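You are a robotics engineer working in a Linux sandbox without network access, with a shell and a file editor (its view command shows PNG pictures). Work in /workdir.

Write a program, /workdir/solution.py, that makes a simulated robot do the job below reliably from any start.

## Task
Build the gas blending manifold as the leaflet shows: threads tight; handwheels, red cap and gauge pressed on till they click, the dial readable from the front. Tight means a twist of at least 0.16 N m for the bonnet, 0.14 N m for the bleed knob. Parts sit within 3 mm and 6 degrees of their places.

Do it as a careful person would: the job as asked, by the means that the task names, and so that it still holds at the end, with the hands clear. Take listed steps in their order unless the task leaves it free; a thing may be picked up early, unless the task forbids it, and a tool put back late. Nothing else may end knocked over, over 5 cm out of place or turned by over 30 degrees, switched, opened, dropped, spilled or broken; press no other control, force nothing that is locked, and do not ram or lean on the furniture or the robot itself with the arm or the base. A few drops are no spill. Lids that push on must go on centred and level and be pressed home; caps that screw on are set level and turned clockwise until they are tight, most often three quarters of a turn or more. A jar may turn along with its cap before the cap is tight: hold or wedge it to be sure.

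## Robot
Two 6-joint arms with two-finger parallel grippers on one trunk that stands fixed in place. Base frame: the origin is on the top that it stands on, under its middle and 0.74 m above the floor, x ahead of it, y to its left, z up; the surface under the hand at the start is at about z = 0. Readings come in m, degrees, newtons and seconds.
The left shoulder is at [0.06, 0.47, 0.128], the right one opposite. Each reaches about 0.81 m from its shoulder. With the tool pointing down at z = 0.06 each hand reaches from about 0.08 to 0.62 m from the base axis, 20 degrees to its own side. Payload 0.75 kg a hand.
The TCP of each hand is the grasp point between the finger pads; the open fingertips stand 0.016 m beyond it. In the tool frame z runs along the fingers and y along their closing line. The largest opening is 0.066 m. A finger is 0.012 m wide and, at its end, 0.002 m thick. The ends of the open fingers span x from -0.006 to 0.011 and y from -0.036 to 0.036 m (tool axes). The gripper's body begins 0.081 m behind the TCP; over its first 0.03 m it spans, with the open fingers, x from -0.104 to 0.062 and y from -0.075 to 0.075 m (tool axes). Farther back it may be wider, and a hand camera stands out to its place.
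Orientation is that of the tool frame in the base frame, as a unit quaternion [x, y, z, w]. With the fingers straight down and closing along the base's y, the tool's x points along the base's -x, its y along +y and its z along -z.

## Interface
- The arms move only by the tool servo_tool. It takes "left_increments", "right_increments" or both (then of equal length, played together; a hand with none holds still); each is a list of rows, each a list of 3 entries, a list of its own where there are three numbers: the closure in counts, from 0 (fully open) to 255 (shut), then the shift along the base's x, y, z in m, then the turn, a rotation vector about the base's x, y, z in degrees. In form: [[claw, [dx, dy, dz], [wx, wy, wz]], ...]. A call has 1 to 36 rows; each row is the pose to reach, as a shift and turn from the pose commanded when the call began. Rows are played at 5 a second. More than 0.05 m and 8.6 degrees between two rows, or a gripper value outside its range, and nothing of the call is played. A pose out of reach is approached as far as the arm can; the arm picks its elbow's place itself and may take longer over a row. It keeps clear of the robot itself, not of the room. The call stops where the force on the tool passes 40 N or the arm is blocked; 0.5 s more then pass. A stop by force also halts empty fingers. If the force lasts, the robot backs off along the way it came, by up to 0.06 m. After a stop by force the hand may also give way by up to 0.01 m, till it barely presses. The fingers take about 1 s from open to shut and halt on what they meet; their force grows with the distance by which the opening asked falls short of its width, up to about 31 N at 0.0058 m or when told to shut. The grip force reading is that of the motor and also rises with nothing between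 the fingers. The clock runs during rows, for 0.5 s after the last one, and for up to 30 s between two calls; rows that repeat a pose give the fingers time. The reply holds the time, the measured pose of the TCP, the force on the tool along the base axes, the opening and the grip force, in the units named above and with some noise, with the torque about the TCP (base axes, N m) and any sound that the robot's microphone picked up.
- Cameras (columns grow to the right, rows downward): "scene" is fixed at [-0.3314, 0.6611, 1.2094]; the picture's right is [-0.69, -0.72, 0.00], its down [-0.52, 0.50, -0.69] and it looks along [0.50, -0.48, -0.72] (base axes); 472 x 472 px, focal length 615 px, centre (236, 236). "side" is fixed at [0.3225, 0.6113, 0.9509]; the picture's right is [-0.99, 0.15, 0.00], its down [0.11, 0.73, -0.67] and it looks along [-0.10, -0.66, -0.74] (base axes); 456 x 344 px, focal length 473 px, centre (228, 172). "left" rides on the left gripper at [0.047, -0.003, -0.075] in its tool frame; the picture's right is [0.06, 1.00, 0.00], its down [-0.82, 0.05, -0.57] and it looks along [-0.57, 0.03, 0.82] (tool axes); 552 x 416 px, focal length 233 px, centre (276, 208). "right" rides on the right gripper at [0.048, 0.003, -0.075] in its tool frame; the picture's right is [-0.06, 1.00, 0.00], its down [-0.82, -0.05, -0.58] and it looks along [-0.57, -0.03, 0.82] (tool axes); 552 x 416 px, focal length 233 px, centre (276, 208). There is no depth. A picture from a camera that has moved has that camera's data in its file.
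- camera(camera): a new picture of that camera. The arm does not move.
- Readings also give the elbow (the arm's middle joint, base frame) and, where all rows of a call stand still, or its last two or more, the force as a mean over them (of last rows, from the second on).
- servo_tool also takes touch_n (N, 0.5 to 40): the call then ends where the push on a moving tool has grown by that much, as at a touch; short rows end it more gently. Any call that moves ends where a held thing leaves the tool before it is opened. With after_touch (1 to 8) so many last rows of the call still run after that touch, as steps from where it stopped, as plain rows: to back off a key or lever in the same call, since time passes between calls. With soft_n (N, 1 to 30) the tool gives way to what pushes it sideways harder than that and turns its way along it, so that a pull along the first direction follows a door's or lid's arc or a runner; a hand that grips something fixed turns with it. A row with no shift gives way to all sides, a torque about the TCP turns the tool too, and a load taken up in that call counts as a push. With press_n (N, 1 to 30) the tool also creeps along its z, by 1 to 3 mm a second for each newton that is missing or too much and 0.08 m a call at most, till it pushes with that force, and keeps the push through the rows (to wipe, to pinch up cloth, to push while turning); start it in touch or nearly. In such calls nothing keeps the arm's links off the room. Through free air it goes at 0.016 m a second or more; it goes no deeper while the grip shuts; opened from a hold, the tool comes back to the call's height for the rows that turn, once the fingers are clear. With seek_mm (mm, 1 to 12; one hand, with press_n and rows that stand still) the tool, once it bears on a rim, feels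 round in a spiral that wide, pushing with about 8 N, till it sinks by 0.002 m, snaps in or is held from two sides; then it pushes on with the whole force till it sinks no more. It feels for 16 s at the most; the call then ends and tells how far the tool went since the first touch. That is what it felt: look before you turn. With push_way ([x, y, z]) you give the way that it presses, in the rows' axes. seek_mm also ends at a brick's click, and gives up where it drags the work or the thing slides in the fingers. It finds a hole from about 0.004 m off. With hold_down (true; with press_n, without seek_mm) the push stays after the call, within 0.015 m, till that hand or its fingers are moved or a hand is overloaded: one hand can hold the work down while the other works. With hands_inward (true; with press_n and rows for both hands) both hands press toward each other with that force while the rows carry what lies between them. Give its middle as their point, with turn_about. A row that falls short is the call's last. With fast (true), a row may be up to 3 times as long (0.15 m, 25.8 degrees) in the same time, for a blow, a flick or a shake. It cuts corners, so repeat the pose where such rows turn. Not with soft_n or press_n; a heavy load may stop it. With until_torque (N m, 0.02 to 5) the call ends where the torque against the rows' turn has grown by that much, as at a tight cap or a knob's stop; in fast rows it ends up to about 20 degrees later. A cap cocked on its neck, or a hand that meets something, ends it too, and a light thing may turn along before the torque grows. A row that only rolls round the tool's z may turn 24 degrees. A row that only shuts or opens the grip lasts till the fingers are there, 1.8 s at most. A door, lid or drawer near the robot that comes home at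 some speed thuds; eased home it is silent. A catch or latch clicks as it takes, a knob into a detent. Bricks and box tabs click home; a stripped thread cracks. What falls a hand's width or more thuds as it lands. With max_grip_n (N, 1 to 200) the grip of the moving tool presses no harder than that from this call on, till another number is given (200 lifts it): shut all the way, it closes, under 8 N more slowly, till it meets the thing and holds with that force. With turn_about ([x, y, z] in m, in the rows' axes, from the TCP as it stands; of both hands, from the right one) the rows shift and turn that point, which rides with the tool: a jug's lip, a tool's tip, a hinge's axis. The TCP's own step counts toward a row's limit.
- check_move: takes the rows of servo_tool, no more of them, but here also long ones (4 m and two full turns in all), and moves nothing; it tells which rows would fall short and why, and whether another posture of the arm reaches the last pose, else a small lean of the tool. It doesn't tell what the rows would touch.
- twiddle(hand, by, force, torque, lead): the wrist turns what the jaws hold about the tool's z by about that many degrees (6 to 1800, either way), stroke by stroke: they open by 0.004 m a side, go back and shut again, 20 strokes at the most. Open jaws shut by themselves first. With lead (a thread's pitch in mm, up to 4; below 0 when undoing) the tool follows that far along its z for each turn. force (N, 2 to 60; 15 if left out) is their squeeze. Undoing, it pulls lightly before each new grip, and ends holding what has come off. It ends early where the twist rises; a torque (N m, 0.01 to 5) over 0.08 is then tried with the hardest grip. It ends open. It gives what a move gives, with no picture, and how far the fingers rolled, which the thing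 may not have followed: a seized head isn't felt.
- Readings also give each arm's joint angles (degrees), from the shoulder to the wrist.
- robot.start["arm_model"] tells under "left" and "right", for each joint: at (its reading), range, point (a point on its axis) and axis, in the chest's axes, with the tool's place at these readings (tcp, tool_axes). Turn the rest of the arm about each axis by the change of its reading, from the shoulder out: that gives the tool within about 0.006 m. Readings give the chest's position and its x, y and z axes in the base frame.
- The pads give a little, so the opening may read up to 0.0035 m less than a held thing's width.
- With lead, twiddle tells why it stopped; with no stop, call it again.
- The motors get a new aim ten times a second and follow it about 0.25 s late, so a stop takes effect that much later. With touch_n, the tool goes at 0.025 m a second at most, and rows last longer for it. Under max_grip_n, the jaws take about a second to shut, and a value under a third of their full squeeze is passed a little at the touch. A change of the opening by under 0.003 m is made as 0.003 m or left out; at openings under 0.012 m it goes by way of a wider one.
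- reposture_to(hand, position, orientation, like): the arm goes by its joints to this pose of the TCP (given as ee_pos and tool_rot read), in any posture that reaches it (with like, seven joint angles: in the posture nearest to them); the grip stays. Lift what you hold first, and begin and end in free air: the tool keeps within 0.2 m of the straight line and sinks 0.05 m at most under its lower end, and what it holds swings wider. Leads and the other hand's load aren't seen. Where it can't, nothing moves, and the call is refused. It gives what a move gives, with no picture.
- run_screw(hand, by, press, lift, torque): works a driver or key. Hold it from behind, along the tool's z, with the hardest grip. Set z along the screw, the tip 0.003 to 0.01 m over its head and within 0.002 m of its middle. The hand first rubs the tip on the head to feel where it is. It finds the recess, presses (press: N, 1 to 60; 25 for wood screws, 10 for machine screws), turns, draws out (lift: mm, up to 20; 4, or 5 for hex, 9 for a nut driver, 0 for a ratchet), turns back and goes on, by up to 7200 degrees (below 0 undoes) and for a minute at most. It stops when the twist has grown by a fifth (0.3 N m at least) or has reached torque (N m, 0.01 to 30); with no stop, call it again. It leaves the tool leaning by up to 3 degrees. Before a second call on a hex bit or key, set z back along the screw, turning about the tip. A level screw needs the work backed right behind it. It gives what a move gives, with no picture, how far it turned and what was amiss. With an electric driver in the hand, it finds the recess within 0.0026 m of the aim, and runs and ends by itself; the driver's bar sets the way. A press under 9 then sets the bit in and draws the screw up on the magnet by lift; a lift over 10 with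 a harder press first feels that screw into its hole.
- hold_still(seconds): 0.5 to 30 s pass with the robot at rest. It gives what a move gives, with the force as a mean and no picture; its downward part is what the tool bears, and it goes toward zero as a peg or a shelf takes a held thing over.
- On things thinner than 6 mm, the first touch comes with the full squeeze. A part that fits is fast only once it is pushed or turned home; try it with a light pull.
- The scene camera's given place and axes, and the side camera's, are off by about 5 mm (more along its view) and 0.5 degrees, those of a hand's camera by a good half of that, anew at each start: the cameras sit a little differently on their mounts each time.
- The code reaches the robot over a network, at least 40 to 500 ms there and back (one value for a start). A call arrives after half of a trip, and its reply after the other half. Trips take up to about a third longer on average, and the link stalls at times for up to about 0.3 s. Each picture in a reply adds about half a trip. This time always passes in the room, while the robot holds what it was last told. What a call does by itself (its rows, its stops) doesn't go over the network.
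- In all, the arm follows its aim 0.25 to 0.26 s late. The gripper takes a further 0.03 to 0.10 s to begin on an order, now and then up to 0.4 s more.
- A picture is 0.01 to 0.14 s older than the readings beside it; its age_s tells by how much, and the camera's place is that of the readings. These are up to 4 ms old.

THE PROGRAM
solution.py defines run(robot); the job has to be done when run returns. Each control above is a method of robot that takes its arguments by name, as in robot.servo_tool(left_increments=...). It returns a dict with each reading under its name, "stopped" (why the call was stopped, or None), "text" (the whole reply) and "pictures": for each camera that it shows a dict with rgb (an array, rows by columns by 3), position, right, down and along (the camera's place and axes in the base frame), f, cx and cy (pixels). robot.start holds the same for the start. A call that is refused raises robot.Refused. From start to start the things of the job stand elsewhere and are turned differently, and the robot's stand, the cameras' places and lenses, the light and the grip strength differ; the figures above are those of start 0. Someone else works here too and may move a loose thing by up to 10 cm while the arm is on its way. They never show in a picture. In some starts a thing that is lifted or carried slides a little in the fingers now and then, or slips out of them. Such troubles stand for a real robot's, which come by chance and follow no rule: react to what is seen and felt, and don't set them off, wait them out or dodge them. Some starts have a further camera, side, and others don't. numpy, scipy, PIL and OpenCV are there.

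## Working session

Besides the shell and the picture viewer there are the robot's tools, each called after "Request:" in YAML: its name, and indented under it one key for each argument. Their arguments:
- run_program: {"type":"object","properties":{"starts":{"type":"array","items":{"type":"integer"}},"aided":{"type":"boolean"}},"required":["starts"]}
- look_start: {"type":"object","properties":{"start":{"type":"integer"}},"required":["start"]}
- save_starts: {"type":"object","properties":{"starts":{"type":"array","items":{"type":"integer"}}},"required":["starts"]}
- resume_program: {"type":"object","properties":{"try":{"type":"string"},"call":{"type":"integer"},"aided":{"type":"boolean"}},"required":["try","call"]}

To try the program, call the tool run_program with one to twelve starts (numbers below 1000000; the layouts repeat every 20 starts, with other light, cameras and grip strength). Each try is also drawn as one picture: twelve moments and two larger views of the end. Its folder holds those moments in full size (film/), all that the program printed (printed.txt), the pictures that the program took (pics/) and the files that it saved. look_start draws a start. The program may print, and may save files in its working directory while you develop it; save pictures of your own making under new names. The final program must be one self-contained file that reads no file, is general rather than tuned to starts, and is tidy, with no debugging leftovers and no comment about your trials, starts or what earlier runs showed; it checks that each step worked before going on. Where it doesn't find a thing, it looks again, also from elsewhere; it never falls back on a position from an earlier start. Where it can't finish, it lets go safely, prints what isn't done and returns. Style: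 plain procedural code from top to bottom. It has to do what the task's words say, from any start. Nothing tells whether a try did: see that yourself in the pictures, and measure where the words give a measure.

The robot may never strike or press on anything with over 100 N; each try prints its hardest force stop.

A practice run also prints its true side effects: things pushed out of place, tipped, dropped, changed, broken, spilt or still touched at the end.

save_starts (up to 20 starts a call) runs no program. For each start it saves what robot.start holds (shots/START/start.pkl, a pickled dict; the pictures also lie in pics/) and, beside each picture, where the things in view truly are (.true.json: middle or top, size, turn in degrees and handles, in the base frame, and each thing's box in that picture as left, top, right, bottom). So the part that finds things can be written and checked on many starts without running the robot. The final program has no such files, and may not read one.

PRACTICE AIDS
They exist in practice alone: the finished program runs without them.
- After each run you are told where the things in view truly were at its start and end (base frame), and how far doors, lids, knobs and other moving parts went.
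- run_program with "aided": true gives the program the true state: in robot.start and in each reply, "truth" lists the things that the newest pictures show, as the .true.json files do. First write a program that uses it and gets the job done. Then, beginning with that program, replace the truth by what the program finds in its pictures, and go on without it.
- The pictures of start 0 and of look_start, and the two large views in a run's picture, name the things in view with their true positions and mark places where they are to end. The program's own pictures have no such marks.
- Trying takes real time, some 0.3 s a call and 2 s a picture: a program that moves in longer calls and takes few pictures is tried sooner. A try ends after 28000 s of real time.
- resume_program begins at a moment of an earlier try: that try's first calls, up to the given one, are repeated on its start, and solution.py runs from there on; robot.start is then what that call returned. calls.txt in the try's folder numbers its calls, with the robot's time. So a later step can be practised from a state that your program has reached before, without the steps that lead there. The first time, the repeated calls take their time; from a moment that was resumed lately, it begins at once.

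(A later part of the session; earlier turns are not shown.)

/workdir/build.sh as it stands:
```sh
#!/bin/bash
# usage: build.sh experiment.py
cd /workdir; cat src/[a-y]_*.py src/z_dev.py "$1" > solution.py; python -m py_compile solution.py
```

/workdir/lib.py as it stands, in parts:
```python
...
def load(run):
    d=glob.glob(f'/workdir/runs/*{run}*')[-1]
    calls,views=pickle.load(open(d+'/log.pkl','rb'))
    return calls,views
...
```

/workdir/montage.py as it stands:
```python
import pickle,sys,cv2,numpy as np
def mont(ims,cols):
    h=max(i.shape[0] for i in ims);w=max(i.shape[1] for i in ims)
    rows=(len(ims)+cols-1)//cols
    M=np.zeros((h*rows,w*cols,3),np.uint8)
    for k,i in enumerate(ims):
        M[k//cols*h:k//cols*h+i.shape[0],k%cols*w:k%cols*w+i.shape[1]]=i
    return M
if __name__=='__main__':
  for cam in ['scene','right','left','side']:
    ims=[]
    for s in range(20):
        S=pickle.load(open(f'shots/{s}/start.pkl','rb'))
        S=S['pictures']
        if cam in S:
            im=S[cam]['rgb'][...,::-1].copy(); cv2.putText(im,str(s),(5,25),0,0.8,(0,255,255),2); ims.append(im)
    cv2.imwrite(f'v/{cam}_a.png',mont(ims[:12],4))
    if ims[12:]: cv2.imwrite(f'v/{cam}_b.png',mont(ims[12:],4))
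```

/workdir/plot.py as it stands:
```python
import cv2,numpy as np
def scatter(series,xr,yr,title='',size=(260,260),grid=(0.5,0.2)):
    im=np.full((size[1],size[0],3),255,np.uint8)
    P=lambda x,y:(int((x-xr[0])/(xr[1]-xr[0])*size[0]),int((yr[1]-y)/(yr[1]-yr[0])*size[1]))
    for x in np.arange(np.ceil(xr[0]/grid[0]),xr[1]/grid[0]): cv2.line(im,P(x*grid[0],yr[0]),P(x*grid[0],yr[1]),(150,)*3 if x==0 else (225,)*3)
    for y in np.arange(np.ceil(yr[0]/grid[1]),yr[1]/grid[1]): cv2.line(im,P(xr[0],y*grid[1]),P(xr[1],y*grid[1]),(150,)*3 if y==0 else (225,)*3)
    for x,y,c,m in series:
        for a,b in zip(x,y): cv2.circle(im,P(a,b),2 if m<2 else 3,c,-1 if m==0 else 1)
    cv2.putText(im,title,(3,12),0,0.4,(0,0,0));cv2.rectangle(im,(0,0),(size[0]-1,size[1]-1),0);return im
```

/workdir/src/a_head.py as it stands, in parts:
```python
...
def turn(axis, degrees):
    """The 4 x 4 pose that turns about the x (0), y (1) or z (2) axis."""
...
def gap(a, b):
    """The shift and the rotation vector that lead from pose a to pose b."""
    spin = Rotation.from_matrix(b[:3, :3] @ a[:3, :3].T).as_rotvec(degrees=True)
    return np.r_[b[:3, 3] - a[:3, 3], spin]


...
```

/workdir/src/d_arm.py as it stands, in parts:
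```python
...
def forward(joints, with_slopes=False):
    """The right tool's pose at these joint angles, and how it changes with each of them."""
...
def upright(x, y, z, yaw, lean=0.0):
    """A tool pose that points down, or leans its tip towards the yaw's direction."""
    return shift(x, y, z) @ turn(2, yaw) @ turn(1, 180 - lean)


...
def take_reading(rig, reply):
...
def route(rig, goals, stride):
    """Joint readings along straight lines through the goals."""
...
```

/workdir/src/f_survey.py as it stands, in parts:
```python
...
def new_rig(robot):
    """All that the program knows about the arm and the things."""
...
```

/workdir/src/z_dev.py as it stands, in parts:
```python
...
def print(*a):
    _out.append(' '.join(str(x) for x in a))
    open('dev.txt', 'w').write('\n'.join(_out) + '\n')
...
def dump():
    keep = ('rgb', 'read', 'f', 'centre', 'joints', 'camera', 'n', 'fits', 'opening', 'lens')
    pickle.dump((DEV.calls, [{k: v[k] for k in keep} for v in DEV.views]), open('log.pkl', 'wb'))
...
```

```bash
cd /workdir && cat > t18.py <<'EOF'
from lib import *
D=pickle.load(open(f'runs/008_start7/id.pkl','rb'))
c=np.array([x[0][-1] for x in D]);q=np.array([np.delete(x[3],2) for x in D]);q2=np.array([x[2] for x in D])
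np.set_printoptions(linewidth=250)
for k,j in enumerate((3,4,5,0,2,1)):
    sl=slice(36*k,36*k+37);print('joint',j);print('cmd',np.round((c[sl,j]-c[36*k,j])*100).astype(int).tolist())
    for i in range(6):
        if np.ptp(q[sl,i])>0.05: print(' q',i,np.round((q[sl,i]-q[36*k,i])*10).astype(int).tolist())
EOF
python t18.py
```

```text
joint 3
cmd [0, 7, 14, 21, 28, 35, 42, 49, 56, 63, 70, 77, 84, 91, 98, 105, 112, 105, 98, 91, 84, 77, 70, 63, 56, 49, 42, 35, 28, 21, 14, 7, 0, -7, -14, -21, -28]
 q 0 [0, 1, 1, 1, 1, 1, 2, 2, 2, 2, 1, 1, 1, 1, 1, 1, 2, 2, 2, 2, 2, 2, 2, 2, 2, 2, 2, 2, 2, 2, 2, 2, 2, 2, 2, 2, 2]
 q 1 [0, 0, 0, 0, 0, 0, 0, 0, 0, 1, 2, 2, 2, 2, 2, 2, 2, 2, 2, 2, 2, 2, 2, 2, 2, 2, 2, 2, 2, 2, 2, 2, 2, 2, 2, 2, 2]
 q 2 [0, 0, 0, 1, 1, 1, 1, 1, 1, 1, 1, 1, 1, 1, 1, 1, 1, 1, 1, 1, 1, 1, 1, 1, 1, 1, 1, 1, 1, 1, 1, 1, 1, 1, 1, 1, 1]
 q 3 [0, 0, 0, 0, 0, 0, 0, 0, 0, 5, 6, 6, 6, 6, 6, 6, 6, 6, 6, 6, 6, 6, 6, 6, 6, 2, 2, 2, 2, 0, 0, 0, 0, 0, 0, 0, 0]
 q 4 [0, 0, 0, -1, -1, -1, -1, -1, -1, -3, -3, -2, -2, -2, -2, -2, -2, -2, -2, -3, -3, -3, -3, -3, -3, -3, -3, -2, -2, -2, -2, -2, -2, -2, -2, -2, -2]
 q 5 [0, 2, 2, 2, 2, 2, 3, 3, 3, 1, 0, 0, 0, 4, 4, 4, 7, 7, 7, 7, 7, 7, 6, 6, 6, 7, 8, 8, 8, 6, 6, 6, 5, 5, 5, 4, 4]
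joint 4
cmd [0, 7, 14, 21, 28, 35, 42, 49, 56, 63, 70, 77, 84, 91, 98, 105, 112, 105, 98, 91, 84, 77, 70, 63, 56, 49, 42, 35, 28, 21, 14, 7, 0, -7, -14, -21, -28]
 q 0 [0, 0, -2, -2, -2, -2, -2, -2, -2, -2, -2, -2, -2, -2, -2, -2, -2, -2, -3, -3, -3, -3, -2, -1, -1, -1, -1, -1, -1, -1, -1, -1, -1, -1, -1, -1, -1]
 q 1 [0, 0, 0, 0, 0, 0, 0, 0, 0, 0, 0, 0, 0, 0, 0, -1, -1, -1, -1, -1, -1, -1, -1, -1, -1, -1, -1, -1, -1, -1, 0, 0, 0, 0, 0, 0, 0]
 q 2 [0, 0, 0, 0, 0, 0, 0, 0, 0, 1, 1, 1, 1, 1, 1, 1, 1, 1, 2, 2, 1, 1, 1, 1, 1, 1, 1, 1, 1, 0, 0, 0, 0, 0, 0, 0, 0]
 q 3 [0, 0, 0, 0, -4, -4, -4, -4, -4, -4, -3, -3, -3, -3, -3, -3, -3, -3, -3, -3, -3, -3, -3, -6, -6, -6, -6, -6, -6, -6, -5, -5, -5, -5, -5, -5, -5]
 q 4 [0, 0, 0, 0, 2, 3, 3, 3, 3, 3, 5, 5, 6, 6, 6, 6, 9, 9, 9, 9, 9, 9, 9, 9, 6, 6, 6, 6, 6, 6, 6, 1, 0, 0, 0, 0, 0]
 q 5 [0, 0, -2, -2, -1, -1, -1, -1, -1, -1, -3, -3, -3, -3, -3, -3, -3, -3, -3, -3, -3, -3, -3, 0, 0, 0, 0, 0, 0, 0, 0, 0, 0, 0, 0, 0, 0]
joint 5
cmd [0, 7, 14, 21, 28, 35, 42, 49, 56, 63, 70, 77, 84, 91, 98, 105, 112, 105, 98, 91, 84, 77, 70, 63, 56, 49, 42, 35, 28, 21, 14, 7, 0, -7, -14, -21, -28]
 q 0 [0, 0, 0, 0, 0, 0, 0, 0, 0, 0, 0, 0, 0, 0, 0, 0, 0, 0, 0, 0, 0, 0, 0, 0, 0, 0, 0, 0, 0, 0, 1, 1, 1, 1, 1, 1, 0]
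 q 2 [0, 0, 0, 0, 0, 0, 0, 0, 0, 0, 0, 0, 0, 0, 0, 0, 0, 0, 0, 0, 0, 0, 0, 0, 0, 0, 0, 0, 0, 0, 1, 1, 1, 1, 1, 1, 1]
 q 3 [0, 0, 0, 0, 0, 0, 0, 0, 0, 0, 0, 1, 1, 1, 1, 1, 1, 1, 1, 1, 1, 1, 2, 2, 2, 2, 2, 2, 2, 2, 0, -1, -1, -1, 0, 1, 1]
 q 4 [0, 0, 0, 0, 0, 0, 0, 0, 0, 0, 0, 0, -1, -1, -1, -1, -1, -1, -1, -1, -1, -1, -2, -3, -3, -3, -3, -3, -3, -3, -4, -4, -4, -4, -4, -3, -3]
 q 5 [0, 0, 0, 1, 1, 1, 1, 5, 5, 5, 5, 5, 5, 5, 9, 9, 9, 9, 9, 9, 9, 9, 5, 5, 5, 4, 4, 4, 4, 4, 4, 4, 4, 4, -1, -3, -3]
joint 0
cmd [0, 7, 14, 21, 28, 35, 42, 49, 56, 63, 70, 77, 84, 91, 98, 105, 112, 105, 98, 91, 84, 77, 70, 63, 56, 49, 42, 35, 28, 21, 14, 7, 0, -7, -14, -21, -28]
 q 0 [0, 0, 0, 1, 1, 1, 3, 3, 3, 3, 4, 4, 4, 6, 6, 7, 7, 7, 7, 7, 7, 7, 7, 7, 7, 7, 7, 7, 6, 6, 4, 3, 3, 3, 1, 1, 0]
 q 1 [0, 0, 0, 0, 0, 0, 0, 0, 0, 0, 0, 0, 0, 0, 0, 0, 0, 0, 0, 0, 0, 0, 0, -1, -1, -1, -1, -1, -1, -1, -1, -1, -1, -1, -1, -1, -1]
 q 2 [0, 0, 0, -1, -1, 0, 0, 0, -1, -1, -1, -1, 0, 0, 0, 0, 0, 0, 0, 0, 0, 0, 0, 0, 0, 0, 0, 1, 1, 1, 1, 1, 1, 1, 1, 1, 1]
 q 3 [0, 0, 0, 0, 0, 0, 0, 0, 1, 1, 1, 1, 2, 2, 2, 2, 2, 2, 2, 2, 2, 2, 2, 2, 2, -2, -2, -2, -2, -2, -2, -2, -2, -2, -2, -2, -2]
 q 4 [0, 0, 0, 1, 0, 0, 0, 0, 0, 0, 0, 0, 0, 0, 0, 0, 0, -1, -1, -1, -1, -1, -1, -1, -1, -1, -1, -1, -1, -1, -1, -1, -1, -1, -1, -1, -2]
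 q 5 [0, 0, 0, 1, -2, -2, -2, -2, -2, -2, -1, -4, -4, -4, -4, -3, -3, -3, -3, -3, -3, -3, -3, -3, -3, 2, 2, 2, 1, 1, 0, 0, 0, 0, 0, 0, 0]
joint 2
cmd [0, 14, 28, 42, 56, 70, 84, 98, 112, 126, 140, 154, 168, 182, 196, 210, 224, 210, 196, 182, 168, 154, 140, 126, 112, 98, 84, 70, 56, 42, 28, 14, 0, -14, -28, -42, -56]
 q 0 [0, 0, 0, -1, -2, -2, -2, -2, -2, -2, -2, -2, -2, -2, -2, -2, -2, -1, -1, -2, -2, -2, -2, -2, -2, -2, -2, -2, -2, -2, -2, -2, -2, -2, -2, -2, -3]
 q 1 [0, 0, 0, 0, 0, 0, 0, 0, 0, 0, 0, 0, 0, 0, 0, 0, 0, 0, 0, 0, 0, 0, 0, 0, 0, 0, 0, 0, 1, 1, 2, 2, 2, 2, 2, 2, 2]
 q 2 [0, 0, 0, 0, 3, 5, 6, 8, 9, 9, 12, 12, 14, 17, 17, 19, 20, 20, 20, 20, 20, 19, 19, 17, 14, 11, 9, 9, 7, 6, 3, 2, 2, 2, -1, -3, -5]
 q 3 [0, 0, 0, 0, 0, 0, 0, 0, 0, 0, 0, 0, 0, 0, 0, 0, 0, 0, 0, 1, 1, 1, 2, 2, 2, 2, 3, 1, 2, 3, 3, 0, 1, 2, 2, 2, 3]
 q 4 [0, 1, 1, 1, 0, 0, 0, 0, 0, 0, 0, 0, 0, 0, 0, 0, 0, 0, 1, 1, 1, 2, 2, 2, 2, 3, 3, 1, 1, 1, 2, 2, 2, 2, 2, 2, 2]
 q 5 [0, 2, 2, 0, 0, 0, 0, 0, 0, 0, 0, 0, 0, 0, 1, 1, 1, 1, 1, 0, 0, 0, 0, -1, -1, -1, -2, 0, -1, -3, -3, -1, -1, -1, -2, -2, -3]
joint 1
cmd [0, 14, 28, 42, 56, 70, 84, 98, 112, 126, 140, 154, 168, 182, 196, 210, 224, 210, 196, 182, 168, 154, 140, 126, 112, 98, 84, 70, 56, 42, 28, 14, 0, -14, -28, -42, -56]
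 q 0 [0, 0, 0, 0, 0, 0, 0, -1, -1, -1, -1, -1, 1, 2, 2, 2, 1, 1, 1, 1, 1, 1, 1, 1, 1, 1, 1, 1, 1, 1, 1, 1, 1, 1, 0, 0, 0]
 q 1 [0, 0, 1, 2, 3, 3, 3, 4, 7, 8, 8, 9, 12, 13, 14, 18, 18, 18, 18, 18, 18, 18, 18, 18, 17, 13, 12, 12, 12, 11, 9, 9, 6, 4, 4, 1, 1]
 q 2 [0, 0, 0, -1, -1, -1, -1, -1, 0, 0, 0, 0, 0, 0, 0, 0, 0, 0, 0, 0, 0, 0, 0, -1, -1, -1, -1, -1, -1, -1, -1, -1, -1, -1, -2, -2, -2]
 q 3 [0, 0, 1, 1, 1, 1, 1, 1, 1, 1, 1, 1, -3, -3, -4, -4, -4, -4, -4, -3, -3, -3, -2, -2, -2, 0, 0, 0, 0, -1, -2, -2, -1, 0, 0, -2, -2]
 q 4 [0, -2, -2, -2, -2, -2, -2, -3, -3, -3, -3, -2, -2, -2, -3, -3, -3, -3, -2, -1, -1, 0, 0, 0, 0, 0, 0, -1, 0, 1, 1, 1, 1, 1, 1, 1, 1]
 q 5 [0, 0, -1, -1, -1, -1, -1, -2, 0, 3, 3, 3, 7, 7, 7, 3, 3, 3, 3, 3, 3, 3, 3, 3, 3, 3, 2, 2, 2, 1, 2, 2, 2, 1, 0, 1, 1]
```

```bash
cd /workdir && cat > t19.py <<'EOF'
from lib import *
def per(x,e,extra,ps):
    out=[]
    base=np.linalg.lstsq(extra,e,rcond=None)[0];r0=e-extra@base
    for p in ps:
        A=np.c_[extra,np.cos(2*np.pi*x/p),np.sin(2*np.pi*x/p)];c=np.linalg.lstsq(A,e,rcond=None)[0];out.append((1-((e-A@c)**2).sum()/(r0**2).sum(),p,np.hypot(*c[-2:])))
    return np.array(max(out))
for run,s,sls in [('007',1,[slice(1,71),slice(72,142),slice(143,213)]),('007',2,[slice(1,71),slice(143,213)]),('007',7,[slice(143,213)]),('008',7,[slice(1,217)])]:
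  D=pickle.load(open(f'runs/{run}_start{s}/id.pkl','rb'))
  for sl in sls:
    d=D[sl];c=np.array([x[0][-1] for x in d]);q=np.array([x[2] for x in d])
    C=np.array([gap(forward(c[0]),forward(x)) for x in c]);E=np.array([gap(forward(a),forward(b)) for a,b in zip(c,q)])
    extra=np.c_[np.ones(len(c)),np.tanh(np.diff(c,axis=0,prepend=c[:1])/0.3)[:,:3],(c-q)[:,1]]
    print(run,s,sl.start,[per(C[:,k],E[:,k],extra,np.geomspace(0.5,5,400) if k<3 else np.geomspace(0.15,1.5,400)) for k in range(6)])
EOF
python t19.py
```

```text
007 1 1 [array([0.14, 0.69, 0.54]), array([0.18, 1.54, 0.74]), array([0.24, 4.89, 1.09]), array([0.17, 0.59, 0.17]), array([0.2 , 0.47, 0.13]), array([0.07, 0.15, 0.06])]
007 1 72 [array([0.1 , 0.81, 0.41]), array([0.14, 0.84, 0.55]), array([0.23, 0.61, 1.42]), array([0.07, 0.46, 0.09]), array([0.18, 0.18, 0.11]), array([0.17, 0.22, 0.12])]
007 1 143 [array([0.22, 1.54, 0.8 ]), array([0.08, 3.56, 0.3 ]), array([0.15, 4.18, 0.67]), array([0.08, 0.29, 0.07]), array([0.14, 0.15, 0.14]), array([0.08, 0.17, 0.07])]
007 2 1 [array([0.14, 0.98, 0.56]), array([0.19, 1.25, 0.67]), array([0.28, 5.  , 1.14]), array([0.16, 0.22, 0.14]), array([0.22, 0.15, 0.14]), array([0.29, 0.22, 0.15])]
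007 2 143 [array([0.23, 0.62, 0.76]), array([0.07, 0.5 , 0.36]), array([0.15, 1.45, 0.74]), array([0.12, 0.24, 0.09]), array([0.22, 0.15, 0.14]), array([0.2 , 0.54, 0.16])]
007 7 143 [array([0.21, 1.51, 0.74]), array([0.1 , 3.6 , 0.32]), array([0.15, 0.6 , 0.72]), array([0.07, 0.55, 0.07]), array([0.16, 0.17, 0.14]), array([0.17, 1.5 , 0.13])]
008 7 1 [array([0.13, 4.38, 0.26]), array([0.04, 1.17, 0.13]), array([0.37, 1.55, 0.88]), array([0.05, 0.63, 0.04]), array([0.06, 0.36, 0.04]), array([0.08, 0.17, 0.07])]
```

```bash
cd /workdir && cat > t20.py <<'EOF'
from lib import *
from plot import scatter
D=pickle.load(open(f'runs/008_start7/id.pkl','rb'))
c=np.array([x[0][-1] for x in D]);q=np.array([x[2] for x in D]);R=turn(2,-c[0,0])
C=np.array([gap(R@forward(c[0]),R@forward(x)) for x in c]);Q=np.array([gap(R@forward(c[0]),R@forward(x)) for x in q])
t=np.arange(len(c));ims=[]
for k in range(6):
    lo,hi=min(C[:,k].min(),Q[:,k].min()),max(C[:,k].max(),Q[:,k].max())
    ims.append(scatter([(t,C[:,k],(255,0,0),0),(t,Q[:,k],(0,0,255),0)],(0,217),(lo-.1,hi+.1),'radial tang z rx ry rz'.split()[k],(1400,200),(36,1 if k<3 else 0.5)))
cv2.imwrite('v/a.png',mont(ims,1))
EOF
python t20.py
```

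```text
(no output)
```

View /workdir/v/a.png

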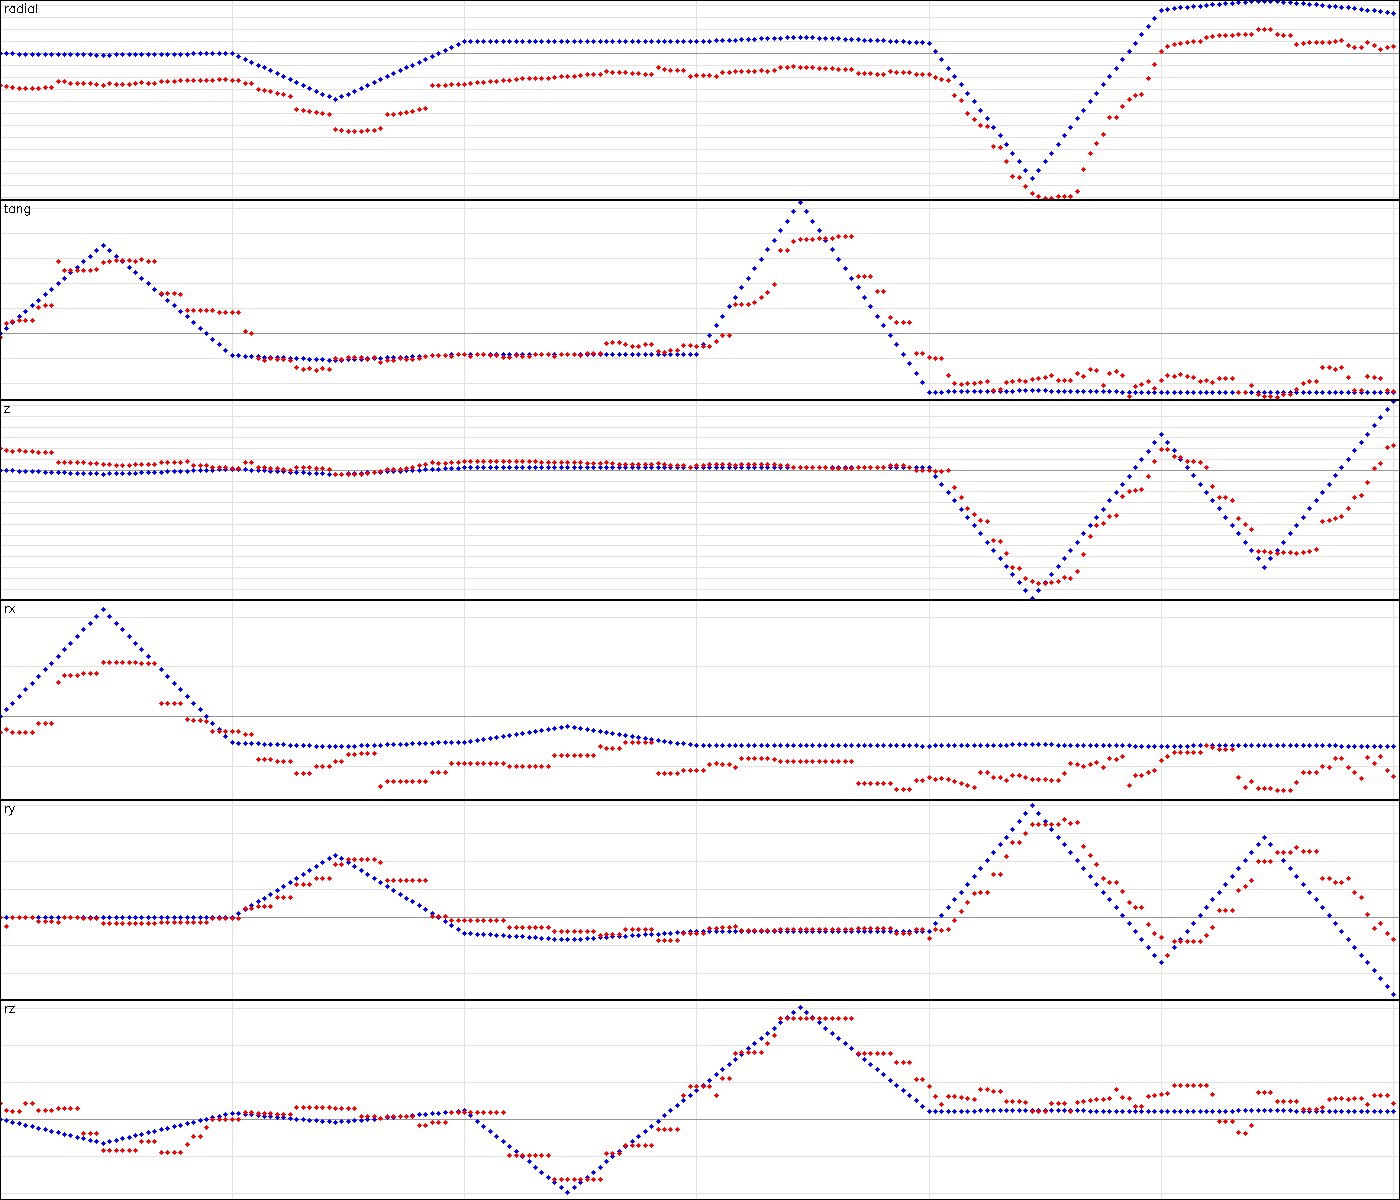

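```bash
cd /workdir && cat > x2.py <<'EOF'
def main(robot):
    rig = new_rig(robot)
    cmd = forward(rig.joints); data = []
    path = route(rig, [upright(320, -300, 150, 0, 10)], 30); rows = []
    for q in list(path[1:]) + [path[-1]] * 2:
        s = gap(cmd, forward(q)); rows.append([0, (s[:3] / 1000).tolist(), s[3:].tolist()])
    robot.servo_tool(right_increments=rows)
    for big, small in [((-5, 8, 0, 0, 0, 0), (-0.084, 0.125, 0, 0, 0, 0)), ((0, 0, -20, 0, 0, 0), (0, 0, -0.15, 0, 0, 0)), ((10, 6, 0, 0, 0, 0), (0.125, 0.084, 0, 0, 0, 0)), ((0, 0, 0, 0, 0, 2), (0, 0, 0, 0, 0, 0.06)), ((0, 0, 0, 3, 0, 0), (0.0, 0, 0, 0.06, 0, 0))]:
        for s in [big] + [small] * 35:
            s = np.array(s, float)
            r = take_reading(rig, robot.servo_tool(right_increments=[[0, (s[:3] / 1000).tolist(), s[3:].tolist()]]))
            data.append((s, rig.joints, r['right_joint angles'], r['right_ee_pos'], r['right_tool_rot']))
    pickle.dump(data, open('id.pkl', 'wb'))
EOF
./build.sh x2.py
```

```text
(no output)
```

Request:
run_program:
  starts: [7]

```text
start 7: the program ran to its end; ended at 162 s after 181 calls; force stops 0; side effects: none; picture: runs/009_start7/film.png
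truly, at the start (base frame, m): manifold block middle [0.323, -0.242, 0.033], turned -97.0 degrees; valve seat middle [0.248, 0.1, 0.017], turned -90.0 degrees; valve stem middle [0.306, 0.1, 0.024], turned -90.0 degrees; stem packing middle [0.366, 0.1, 0.02], turned -90.0 degrees; valve seat middle [0.248, 0.045, 0.017], turned -90.0 degrees; valve stem middle [0.306, 0.045, 0.024], turned -90.0 degrees; stem packing middle [0.366, 0.045, 0.02], turned -90.0 degrees; valve seat middle [0.248, -0.01, 0.017], turned -90.0 degrees; valve stem middle [0.306, -0.01, 0.024], turned -90.0 degrees; stem packing middle [0.366, -0.01, 0.02], turned -90.0 degrees; bonnet middle [0.248, -0.473, 0.025], turned -90.0 degrees; black handwheel middle [0.312, -0.535, 0.018], turned -90.0 degrees; bonnet middle [0.248, -0.535, 0.025], turned -90.0 degrees; green handwheel middle [0.312, -0.597, 0.018], turned -90.0 degrees; bonnet middle [0.248, -0.597, 0.025], turned -90.0 degrees; orange handwheel middle [0.312, -0.473, 0.018], turned -90.0 degrees
truly, at the end (base frame, m): manifold block middle [0.323, -0.242, 0.033], turned -97.0 degrees; valve seat middle [0.248, 0.1, 0.017], turned -90.0 degrees; valve stem middle [0.306, 0.1, 0.024], turned -90.0 degrees; stem packing middle [0.366, 0.1, 0.02], turned -90.0 degrees; valve seat middle [0.248, 0.045, 0.017], turned -90.0 degrees; valve stem middle [0.306, 0.045, 0.024], turned -90.0 degrees; stem packing middle [0.366, 0.045, 0.02], turned -90.0 degrees; valve seat middle [0.248, -0.01, 0.017], turned -90.0 degrees; valve stem middle [0.306, -0.01, 0.024], turned -90.0 degrees; stem packing middle [0.366, -0.01, 0.02], turned -90.0 degrees; bonnet middle [0.248, -0.473, 0.025], turned -90.0 degrees; black handwheel middle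 [0.312, -0.535, 0.018], turned -90.0 degrees; bonnet middle [0.248, -0.535, 0.025], turned -90.0 degrees; green handwheel middle [0.312, -0.597, 0.018], turned -90.0 degrees; bonnet middle [0.248, -0.597, 0.025], turned -90.0 degrees; orange handwheel middle [0.312, -0.473, 0.018], turned -90.0 degrees
 real time 156
```

```bash
cd /workdir && cat > t20.py <<'EOF'
from lib import *
from plot import scatter
D=pickle.load(open(f'runs/009_start7/id.pkl','rb'));ims=[]
print(D[3][2:])
for k in range(5):
    d=D[36*k:36*k+36];q=np.array([x[1] for x in d]);Q=np.array([gap(forward(q[0]),forward(x)) for x in q]);s=d[1][0]
    y=Q@s/np.linalg.norm(s);t=np.arange(36)*np.linalg.norm(s)
    ims.append(scatter([(t,t,(255,0,0),1),(t,y,(0,0,255),0)],(-.1,t[-1]*1.05),(-.1,t[-1]*1.2),str(s),(330,330),(1,1) if k<3 else (.5,.5)))
    print(k,np.round((q[-1]-q[0]),2))
cv2.imwrite('v/a.png',mont(ims,5))
EOF
python t20.py
```

```text
([39.1, -12.8, 0.0, 119.3, -7.0, 65.6, 41.4], [0.3126, -0.2935, 0.1517], [-0.002, 0.996, 0.0, 0.09])
0 [ 0.94  0.17  0.06 -0.25  0.12  1.04]
1 [-0.01  0.45  0.6  -0.16 -0.81  0.05]
2 [-0.1   0.9  -0.98  0.03 -0.26 -0.1 ]
3 [-0.1   0.06 -0.03  0.36 -0.47 -2.18]
4 [-0.9  -0.94  1.2   1.94 -1.57 -1.74]
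```

View /workdir/v/a.png

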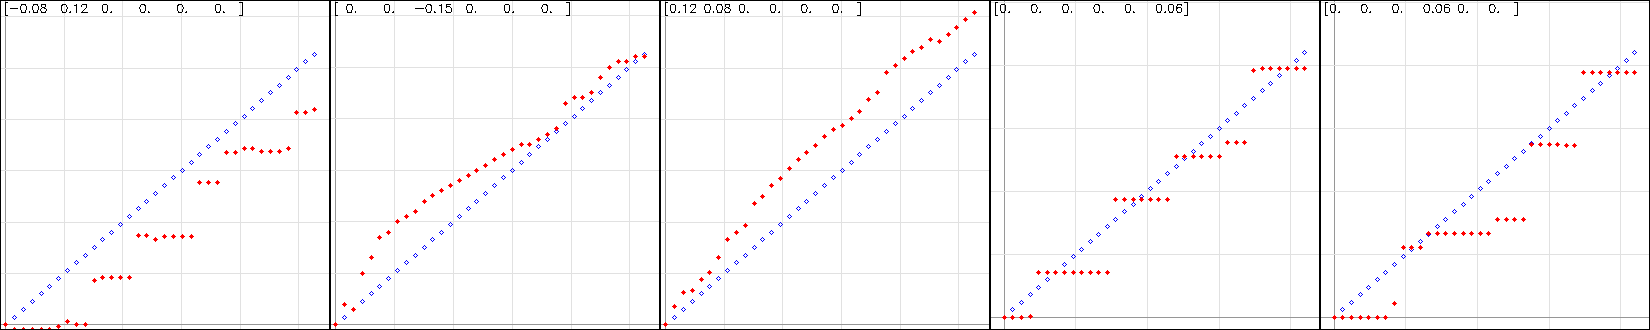

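```bash
cd /workdir && ls && cat build.sh && cat src/a_head.py src/b_vis.py
```

```text
__pycache__
blockfit.pkl
blockfit2.pkl
blockfit3.pkl
build.sh
dev.py
devlib.py
items.pkl
kin.py
lib.py
matfit.pkl
matfit2.pkl
models.py
montage.py
pics
plot.py
runs
sfm.pkl
sfm.py
shots
showlog.py
solution.py
src
start0
t1.py
t10.py
t11.py
t12.py
t13.py
t14.py
t15.py
t16.py
t17.py
t18.py
t19.py
t2.py
t20.py
t3.py
t4.py
t5.py
t6.py
t7.py
t8.py
t9.py
v
x1.py
x2.py
#!/bin/bash
# usage: build.sh experiment.py
cd /workdir; cat src/[a-y]_*.py src/z_dev.py "$1" > solution.py; python -m py_compile solution.py
from types import SimpleNamespace

import cv2
import numpy as np
from scipy.optimize import least_squares
from scipy.spatial.transform import Rotation


class Trouble(Exception):
    """A step did not work."""


# ---------------------------------------------------------------- poses

def turn(axis, degrees):
    """The 4 x 4 pose that turns about the x (0), y (1) or z (2) axis."""
    pose = np.eye(4)
    i, j = (axis + 1) % 3, (axis + 2) % 3
    pose[i, i] = pose[j, j] = np.cos(np.radians(degrees))
    pose[j, i] = np.sin(np.radians(degrees))
    pose[i, j] = -pose[j, i]
    return pose


def shift(x, y, z):
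    pose = np.eye(4)
    pose[:3, 3] = x, y, z
    return pose


def nudge(step):
    """The pose for a shift (mm) and a rotation vector (degrees)."""
    pose = shift(*step[:3])
    pose[:3, :3] = Rotation.from_rotvec(step[3:], degrees=True).as_matrix()
    return pose


def gap(a, b):
    """The shift and the rotation vector that lead from pose a to pose b."""
    spin = Rotation.from_matrix(b[:3, :3] @ a[:3, :3].T).as_rotvec(degrees=True)
    return np.r_[b[:3, 3] - a[:3, 3], spin]


def inv(pose):
    return np.linalg.inv(pose)


def carry(pose, points):
    return np.asarray(points, float) @ pose[:3, :3].T + pose[:3, 3]


def unit(v):
    return v / (np.linalg.norm(v, axis=-1, keepdims=True) + 1e-12)


def heading(pose):
    return np.degrees(np.arctan2(pose[1, 0], pose[0, 0]))


def wrap(degrees):
    return (degrees + 180) % 360 - 180


# ---------------------------------------------------------------- shapes and outline fitting

def loft(rings, tint=None, group=None, weight=1.0, spacing=2.0):
    """A convex solid through counter-clockwise rings; a single ring is a flat marking.

    Its edges are sampled, each sample with the two faces that meet there. The tint is the
    mix of red, green and blue that is higher inside the outline than outside; a tint of
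    zeros takes any change of colour, and None makes a solid that only hides others.
    """
    rings = np.array(rings, float)
    ahead = np.roll(rings, -1, axis=1)
    up = unit(np.cross(rings[0] - rings[0].mean(0), ahead[0] - rings[0].mean(0)).sum(0))
    n = rings.shape[1]
    sides = unit(np.cross(ahead[1:] - rings[:-1], rings[1:] - ahead[:-1]))
    faces = np.concatenate([np.tile(-up, (1, n, 1)), sides, np.tile(up, (1, n, 1))])
    start = np.concatenate([rings, rings[:-1]]).reshape(-1, 3)
    end = np.concatenate([ahead, rings[1:]]).reshape(-1, 3)
    one = np.concatenate([faces[:-1], sides]).reshape(-1, 3)
    other = np.concatenate([faces[1:], np.roll(sides, 1, axis=1)]).reshape(-1, 3)
    length = np.linalg.norm(end - start, axis=1)
    count = np.ceil(length / spacing - 0.013).astype(int).clip(1)
    edge = np.repeat(np.arange(len(start)), count)
    along = (np.arange(len(edge)) - np.repeat(np.cumsum(count) - count, count) + 0.5) / count[edge]
    normals = np.vstack([sides.reshape(-1, 3), -up, up])
    corners = rings.reshape(-1, 3)
    middle = corners.mean(0)
    return dict(points=start[edge] + along[:, None] * (end - start)[edge],
                tangents=unit(end - start)[edge], one=one[edge], other=other[edge],
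                weights=weight * (length / count)[edge] / spacing, normals=normals,
                offsets=(corners @ normals.T).max(0), middle=middle, flat=len(rings) == 1,
                radius=np.linalg.norm(corners - middle, axis=1).max(), tint=tint, group=group)


def circle(x, y, z, radius, n=32):
    a = np.arange(n) * 2 * np.pi / n
    return np.c_[x + radius * np.cos(a), y + radius * np.sin(a), np.full(n, z)]


def rectangle(x0, x1, y0, y1, z):
    return [(x0, y0, z), (x1, y0, z), (x1, y1, z), (x0, y1, z)]


def moved(solids, pose, **changes):
    """The solids put at a pose."""
    spin, out = pose[:3, :3].T, []
    for s in solids:
        s = dict(s, points=carry(pose, s["points"]), middle=carry(pose, s["middle"]), **changes)
        for key in ("tangents", "one", "other", "normals"):
            s[key] = s[key] @ spin
        s["offsets"] = s["offsets"] + s["normals"] @ pose[:3, 3]
        out.append(s)
    return out


def pixels(view, points):
    """Where points, given in the camera's axes, lie in the picture."""
    return points[..., :2] / np.maximum(points[..., 2:], 1e-3) * view["f"] + view["centre"]


def entry_depth(solid, points, margin):
    """How far towards each point (as a share of the way) the line of sight enters the solid."""
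    depth = np.full(len(points), np.inf)
    miss = np.linalg.norm(np.cross(unit(points), solid["middle"]), axis=1)
    near = miss < solid["radius"] + 2 * margin
    slope = points[near] @ solid["normals"].T
    cross = (solid["offsets"] + margin) / np.where(np.abs(slope) < 1e-9, 1e-9, slope)
    enter = np.where(slope < 0, cross, 0).max(1)
    leave = np.where(slope < 0, np.inf, cross).min(1)
    depth[near] = np.where(enter < leave, enter, np.inf)
    return depth


def outline(view, solids, pose, screens=(), whole=False):
    """The visible outline samples of solids that stand at a pose in the camera's axes."""
    solids = moved(solids, pose)
    height, width = view["rgb"].shape[:2]
    found = []
    for number, s in enumerate(solids):
        if s["tint"] is None:
            continue
        p = s["points"]
        back, front = (p * s["one"]).sum(1) > 0, (p * s["other"]).sum(1) < 0
        keep = back & front if s["flat"] else back == front
        at = pixels(view, p)
        keep &= (p[:, 2] > 15) & (whole | (at > 3).all(1) & (at < [width - 4, height - 4]).all(1))
        index = np.flatnonzero(keep)
        across = np.cross(p[index], s["tangents"][index])
        across *= -np.sign(across @ s["middle"])[:, None]
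        seen = np.linalg.norm(across, axis=1) / np.linalg.norm(p[index], axis=1)
        found.append(np.c_[p[index], unit(across[:, :2]), np.tile(s["tint"], (len(index), 1)),
                           s["weights"][index] * seen, np.full(len(index), number), index])
    found = np.vstack(found)
    points, owner = found[:, :3], found[:, 9].astype(int)
    outside = points + 0.003 * points[:, 2:] * np.c_[found[:, 3:5], np.zeros(len(found))]
    keep = np.ones(len(found), bool)
    for number, s in enumerate(solids):
        if not s["flat"]:
            kin = np.array([s["group"] is not None and t["group"] == s["group"] for t in solids])
            depth = entry_depth(s, outside, 0.0)
            keep &= (owner == number) | (depth > np.where(kin[owner], 1e3, 0.985))
    for s in screens:
        keep &= entry_depth(s, points, s.get("margin", 1.0)) > 1.0
    found = found[keep]
    return dict(points=found[:, :3], normals=found[:, 3:5], tints=found[:, 5:8],
                weights=found[:, 8], owner=owner[keep], index=found[:, 10].astype(int))


def edge_profiles(view, line, reach):
    """The strength of the expected edge along each sample's normal, every half pixel."""
    steps = np.arange(-reach - 1, reach + 1.25, 0.5)
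    at = pixels(view, line["points"])[:, None] + steps[None, :, None] * line["normals"][:, None]
    colours = cv2.remap(view["smooth"], at.astype(np.float32), None, cv2.INTER_CUBIC,
                        borderMode=cv2.BORDER_REPLICATE)
    change = colours[:, :-4] + colours[:, 1:-3] - colours[:, 3:-1] - colours[:, 4:]
    strength = np.where(line["tints"].any(1)[:, None], (change * line["tints"][:, None]).sum(2),
                        np.linalg.norm(change, axis=2) / 2.5)
    level = 12 + cv2.blur(colours.mean(2), (13, 1))[:, 2:-2]
    peak = np.zeros_like(strength)
    a, b, c = strength[:, :-2], strength[:, 1:-1], strength[:, 2:]
    top = (b > a) & (b >= c) & (b > 0)
    peak[:, 1:-1] = np.where(top, b, 0) / level[:, 1:-1]
    place = np.tile(steps[2:-2], (len(at), 1))
    place[:, 1:-1] += np.where(top, 0.25 * (a - c) / np.minimum(a - 2 * b + c, -1e-6), 0)
    return place, peak


def outline_slopes(view, line, pivot):
    """How each sample moves along its normal when the solids shift or turn about the pivot."""
    p, n = line["points"], line["normals"]
    pull = np.c_[n, -(n * p[:, :2]).sum(1) / p[:, 2]] * (view["f"] / p[:, 2:])
    return np.c_[pull, np.radians(np.cross(p - pivot, pull))]


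def fit_outline(view, solids, pose, spread, reaches, screens=(), pivot=(0, 0, 0)):
    """Moves solids from a guessed pose (in the camera's axes) till their outline lies on edges.

    The spread says how far off the guess may be along and about the solids' own axes, about
    the pivot. The result holds the pose, the share of the outline that was found and its length.
    """
    guess = pose @ shift(*pivot)
    axes = np.kron(np.eye(2), guess[:3, :3])
    prior = axes @ np.diag(1 / np.square(spread, dtype=float)) @ axes.T
    for reach in reaches:
        line = outline(view, solids, pose, screens)
        if len(line["points"]) < 6:
            return dict(pose=pose, share=0.0, length=0.0, line=line, hit=line["weights"] * 0,
                        covariance=np.linalg.inv(prior))
        place, contrast = edge_profiles(view, line, reach)
        strength = contrast ** 2 / (contrast ** 2 + 0.17 ** 2)
        centre = carry(pose, pivot)
        slopes = outline_slopes(view, line, centre)
        off = gap(guess, pose @ shift(*pivot))
        step, rows = np.zeros(6), np.arange(len(place))
        for width in np.geomspace(reach / 1.5, max(0.6, reach / 8), 8):
            score = strength / (1 + ((place - (slopes @ step)[:, None]) / width) ** 2) ** 2
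            best = score.argmax(1)
            hit, target = score[rows, best], place[rows, best]
            weights = hit * line["weights"] / max(width, 1.0) ** 2
            normal = slopes.T @ (slopes * weights[:, None]) + prior
            step = np.linalg.solve(normal, slopes.T @ (weights * target) - prior @ off)
        pose = shift(*centre) @ nudge(step) @ shift(*-centre) @ pose
    length = line["weights"].sum()
    near = 1 / (1 + ((place - (slopes @ step)[:, None]) / 0.8) ** 4)
    hit = (near * contrast ** 2 / (contrast ** 2 + 0.08 ** 2)).max(1)
    return dict(pose=pose, share=hit @ line["weights"] / length, length=length, line=line, hit=hit,
                covariance=np.linalg.inv(normal))


def make_view(picture):
    axes = np.eye(4)
    axes[:3, :3] = Rotation.from_matrix(np.c_[picture["right"], picture["down"], picture["along"]]).as_matrix()
    axes[:3, 3] = 1000 * np.asarray(picture["position"])
    rgb = np.asarray(picture["rgb"])
    return dict(rgb=rgb, smooth=cv2.GaussianBlur(rgb.astype(np.float32), (0, 0), 0.7), read=axes,
                f=picture["f"], centre=np.array([picture["cx"], picture["cy"]]) - 0.5)


def outline_scores(view, line, moves, blur):
    """The share of an outline that lies near edges after each of many moves (in the camera's axes)."""
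    if blur not in view:
        soft = cv2.GaussianBlur(view["smooth"], (0, 0), blur)
        slopes = np.stack(np.gradient(soft, axis=(1, 0)), axis=2)
        view[blur] = slopes * (2.5 * np.hypot(blur, 1) / (12 + soft.mean(2)))[..., None, None]
    height, width = view["rgb"].shape[:2]
    ends = line["points"] + 0.002 * line["points"][:, 2:] * np.c_[line["normals"], 0 * line["weights"]]
    scores = []
    for some in np.array_split(moves, len(moves) * len(ends) // 200000 + 1):
        at, out = (pixels(view, p @ some[:, :3, :3].transpose(0, 2, 1) + some[:, None, :3, 3])
                   for p in (line["points"], ends))
        column, row = np.rint(at).astype(int).transpose(2, 0, 1)
        inside = (column >= 0) & (column < width) & (row >= 0) & (row < height)
        slope = view[blur][row.clip(0, height - 1), column.clip(0, width - 1)]
        change = np.einsum("mpdc,mpd->mpc", slope, unit(at - out))
        strength = np.where(line["tints"].any(1), (change * line["tints"]).sum(2),
                            np.linalg.norm(change, axis=2) / 2.5)
        scores.append((inside * strength / (np.abs(strength) + 0.2)) @ line["weights"])
    return np.concatenate(scores) / line["weights"].sum()
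```

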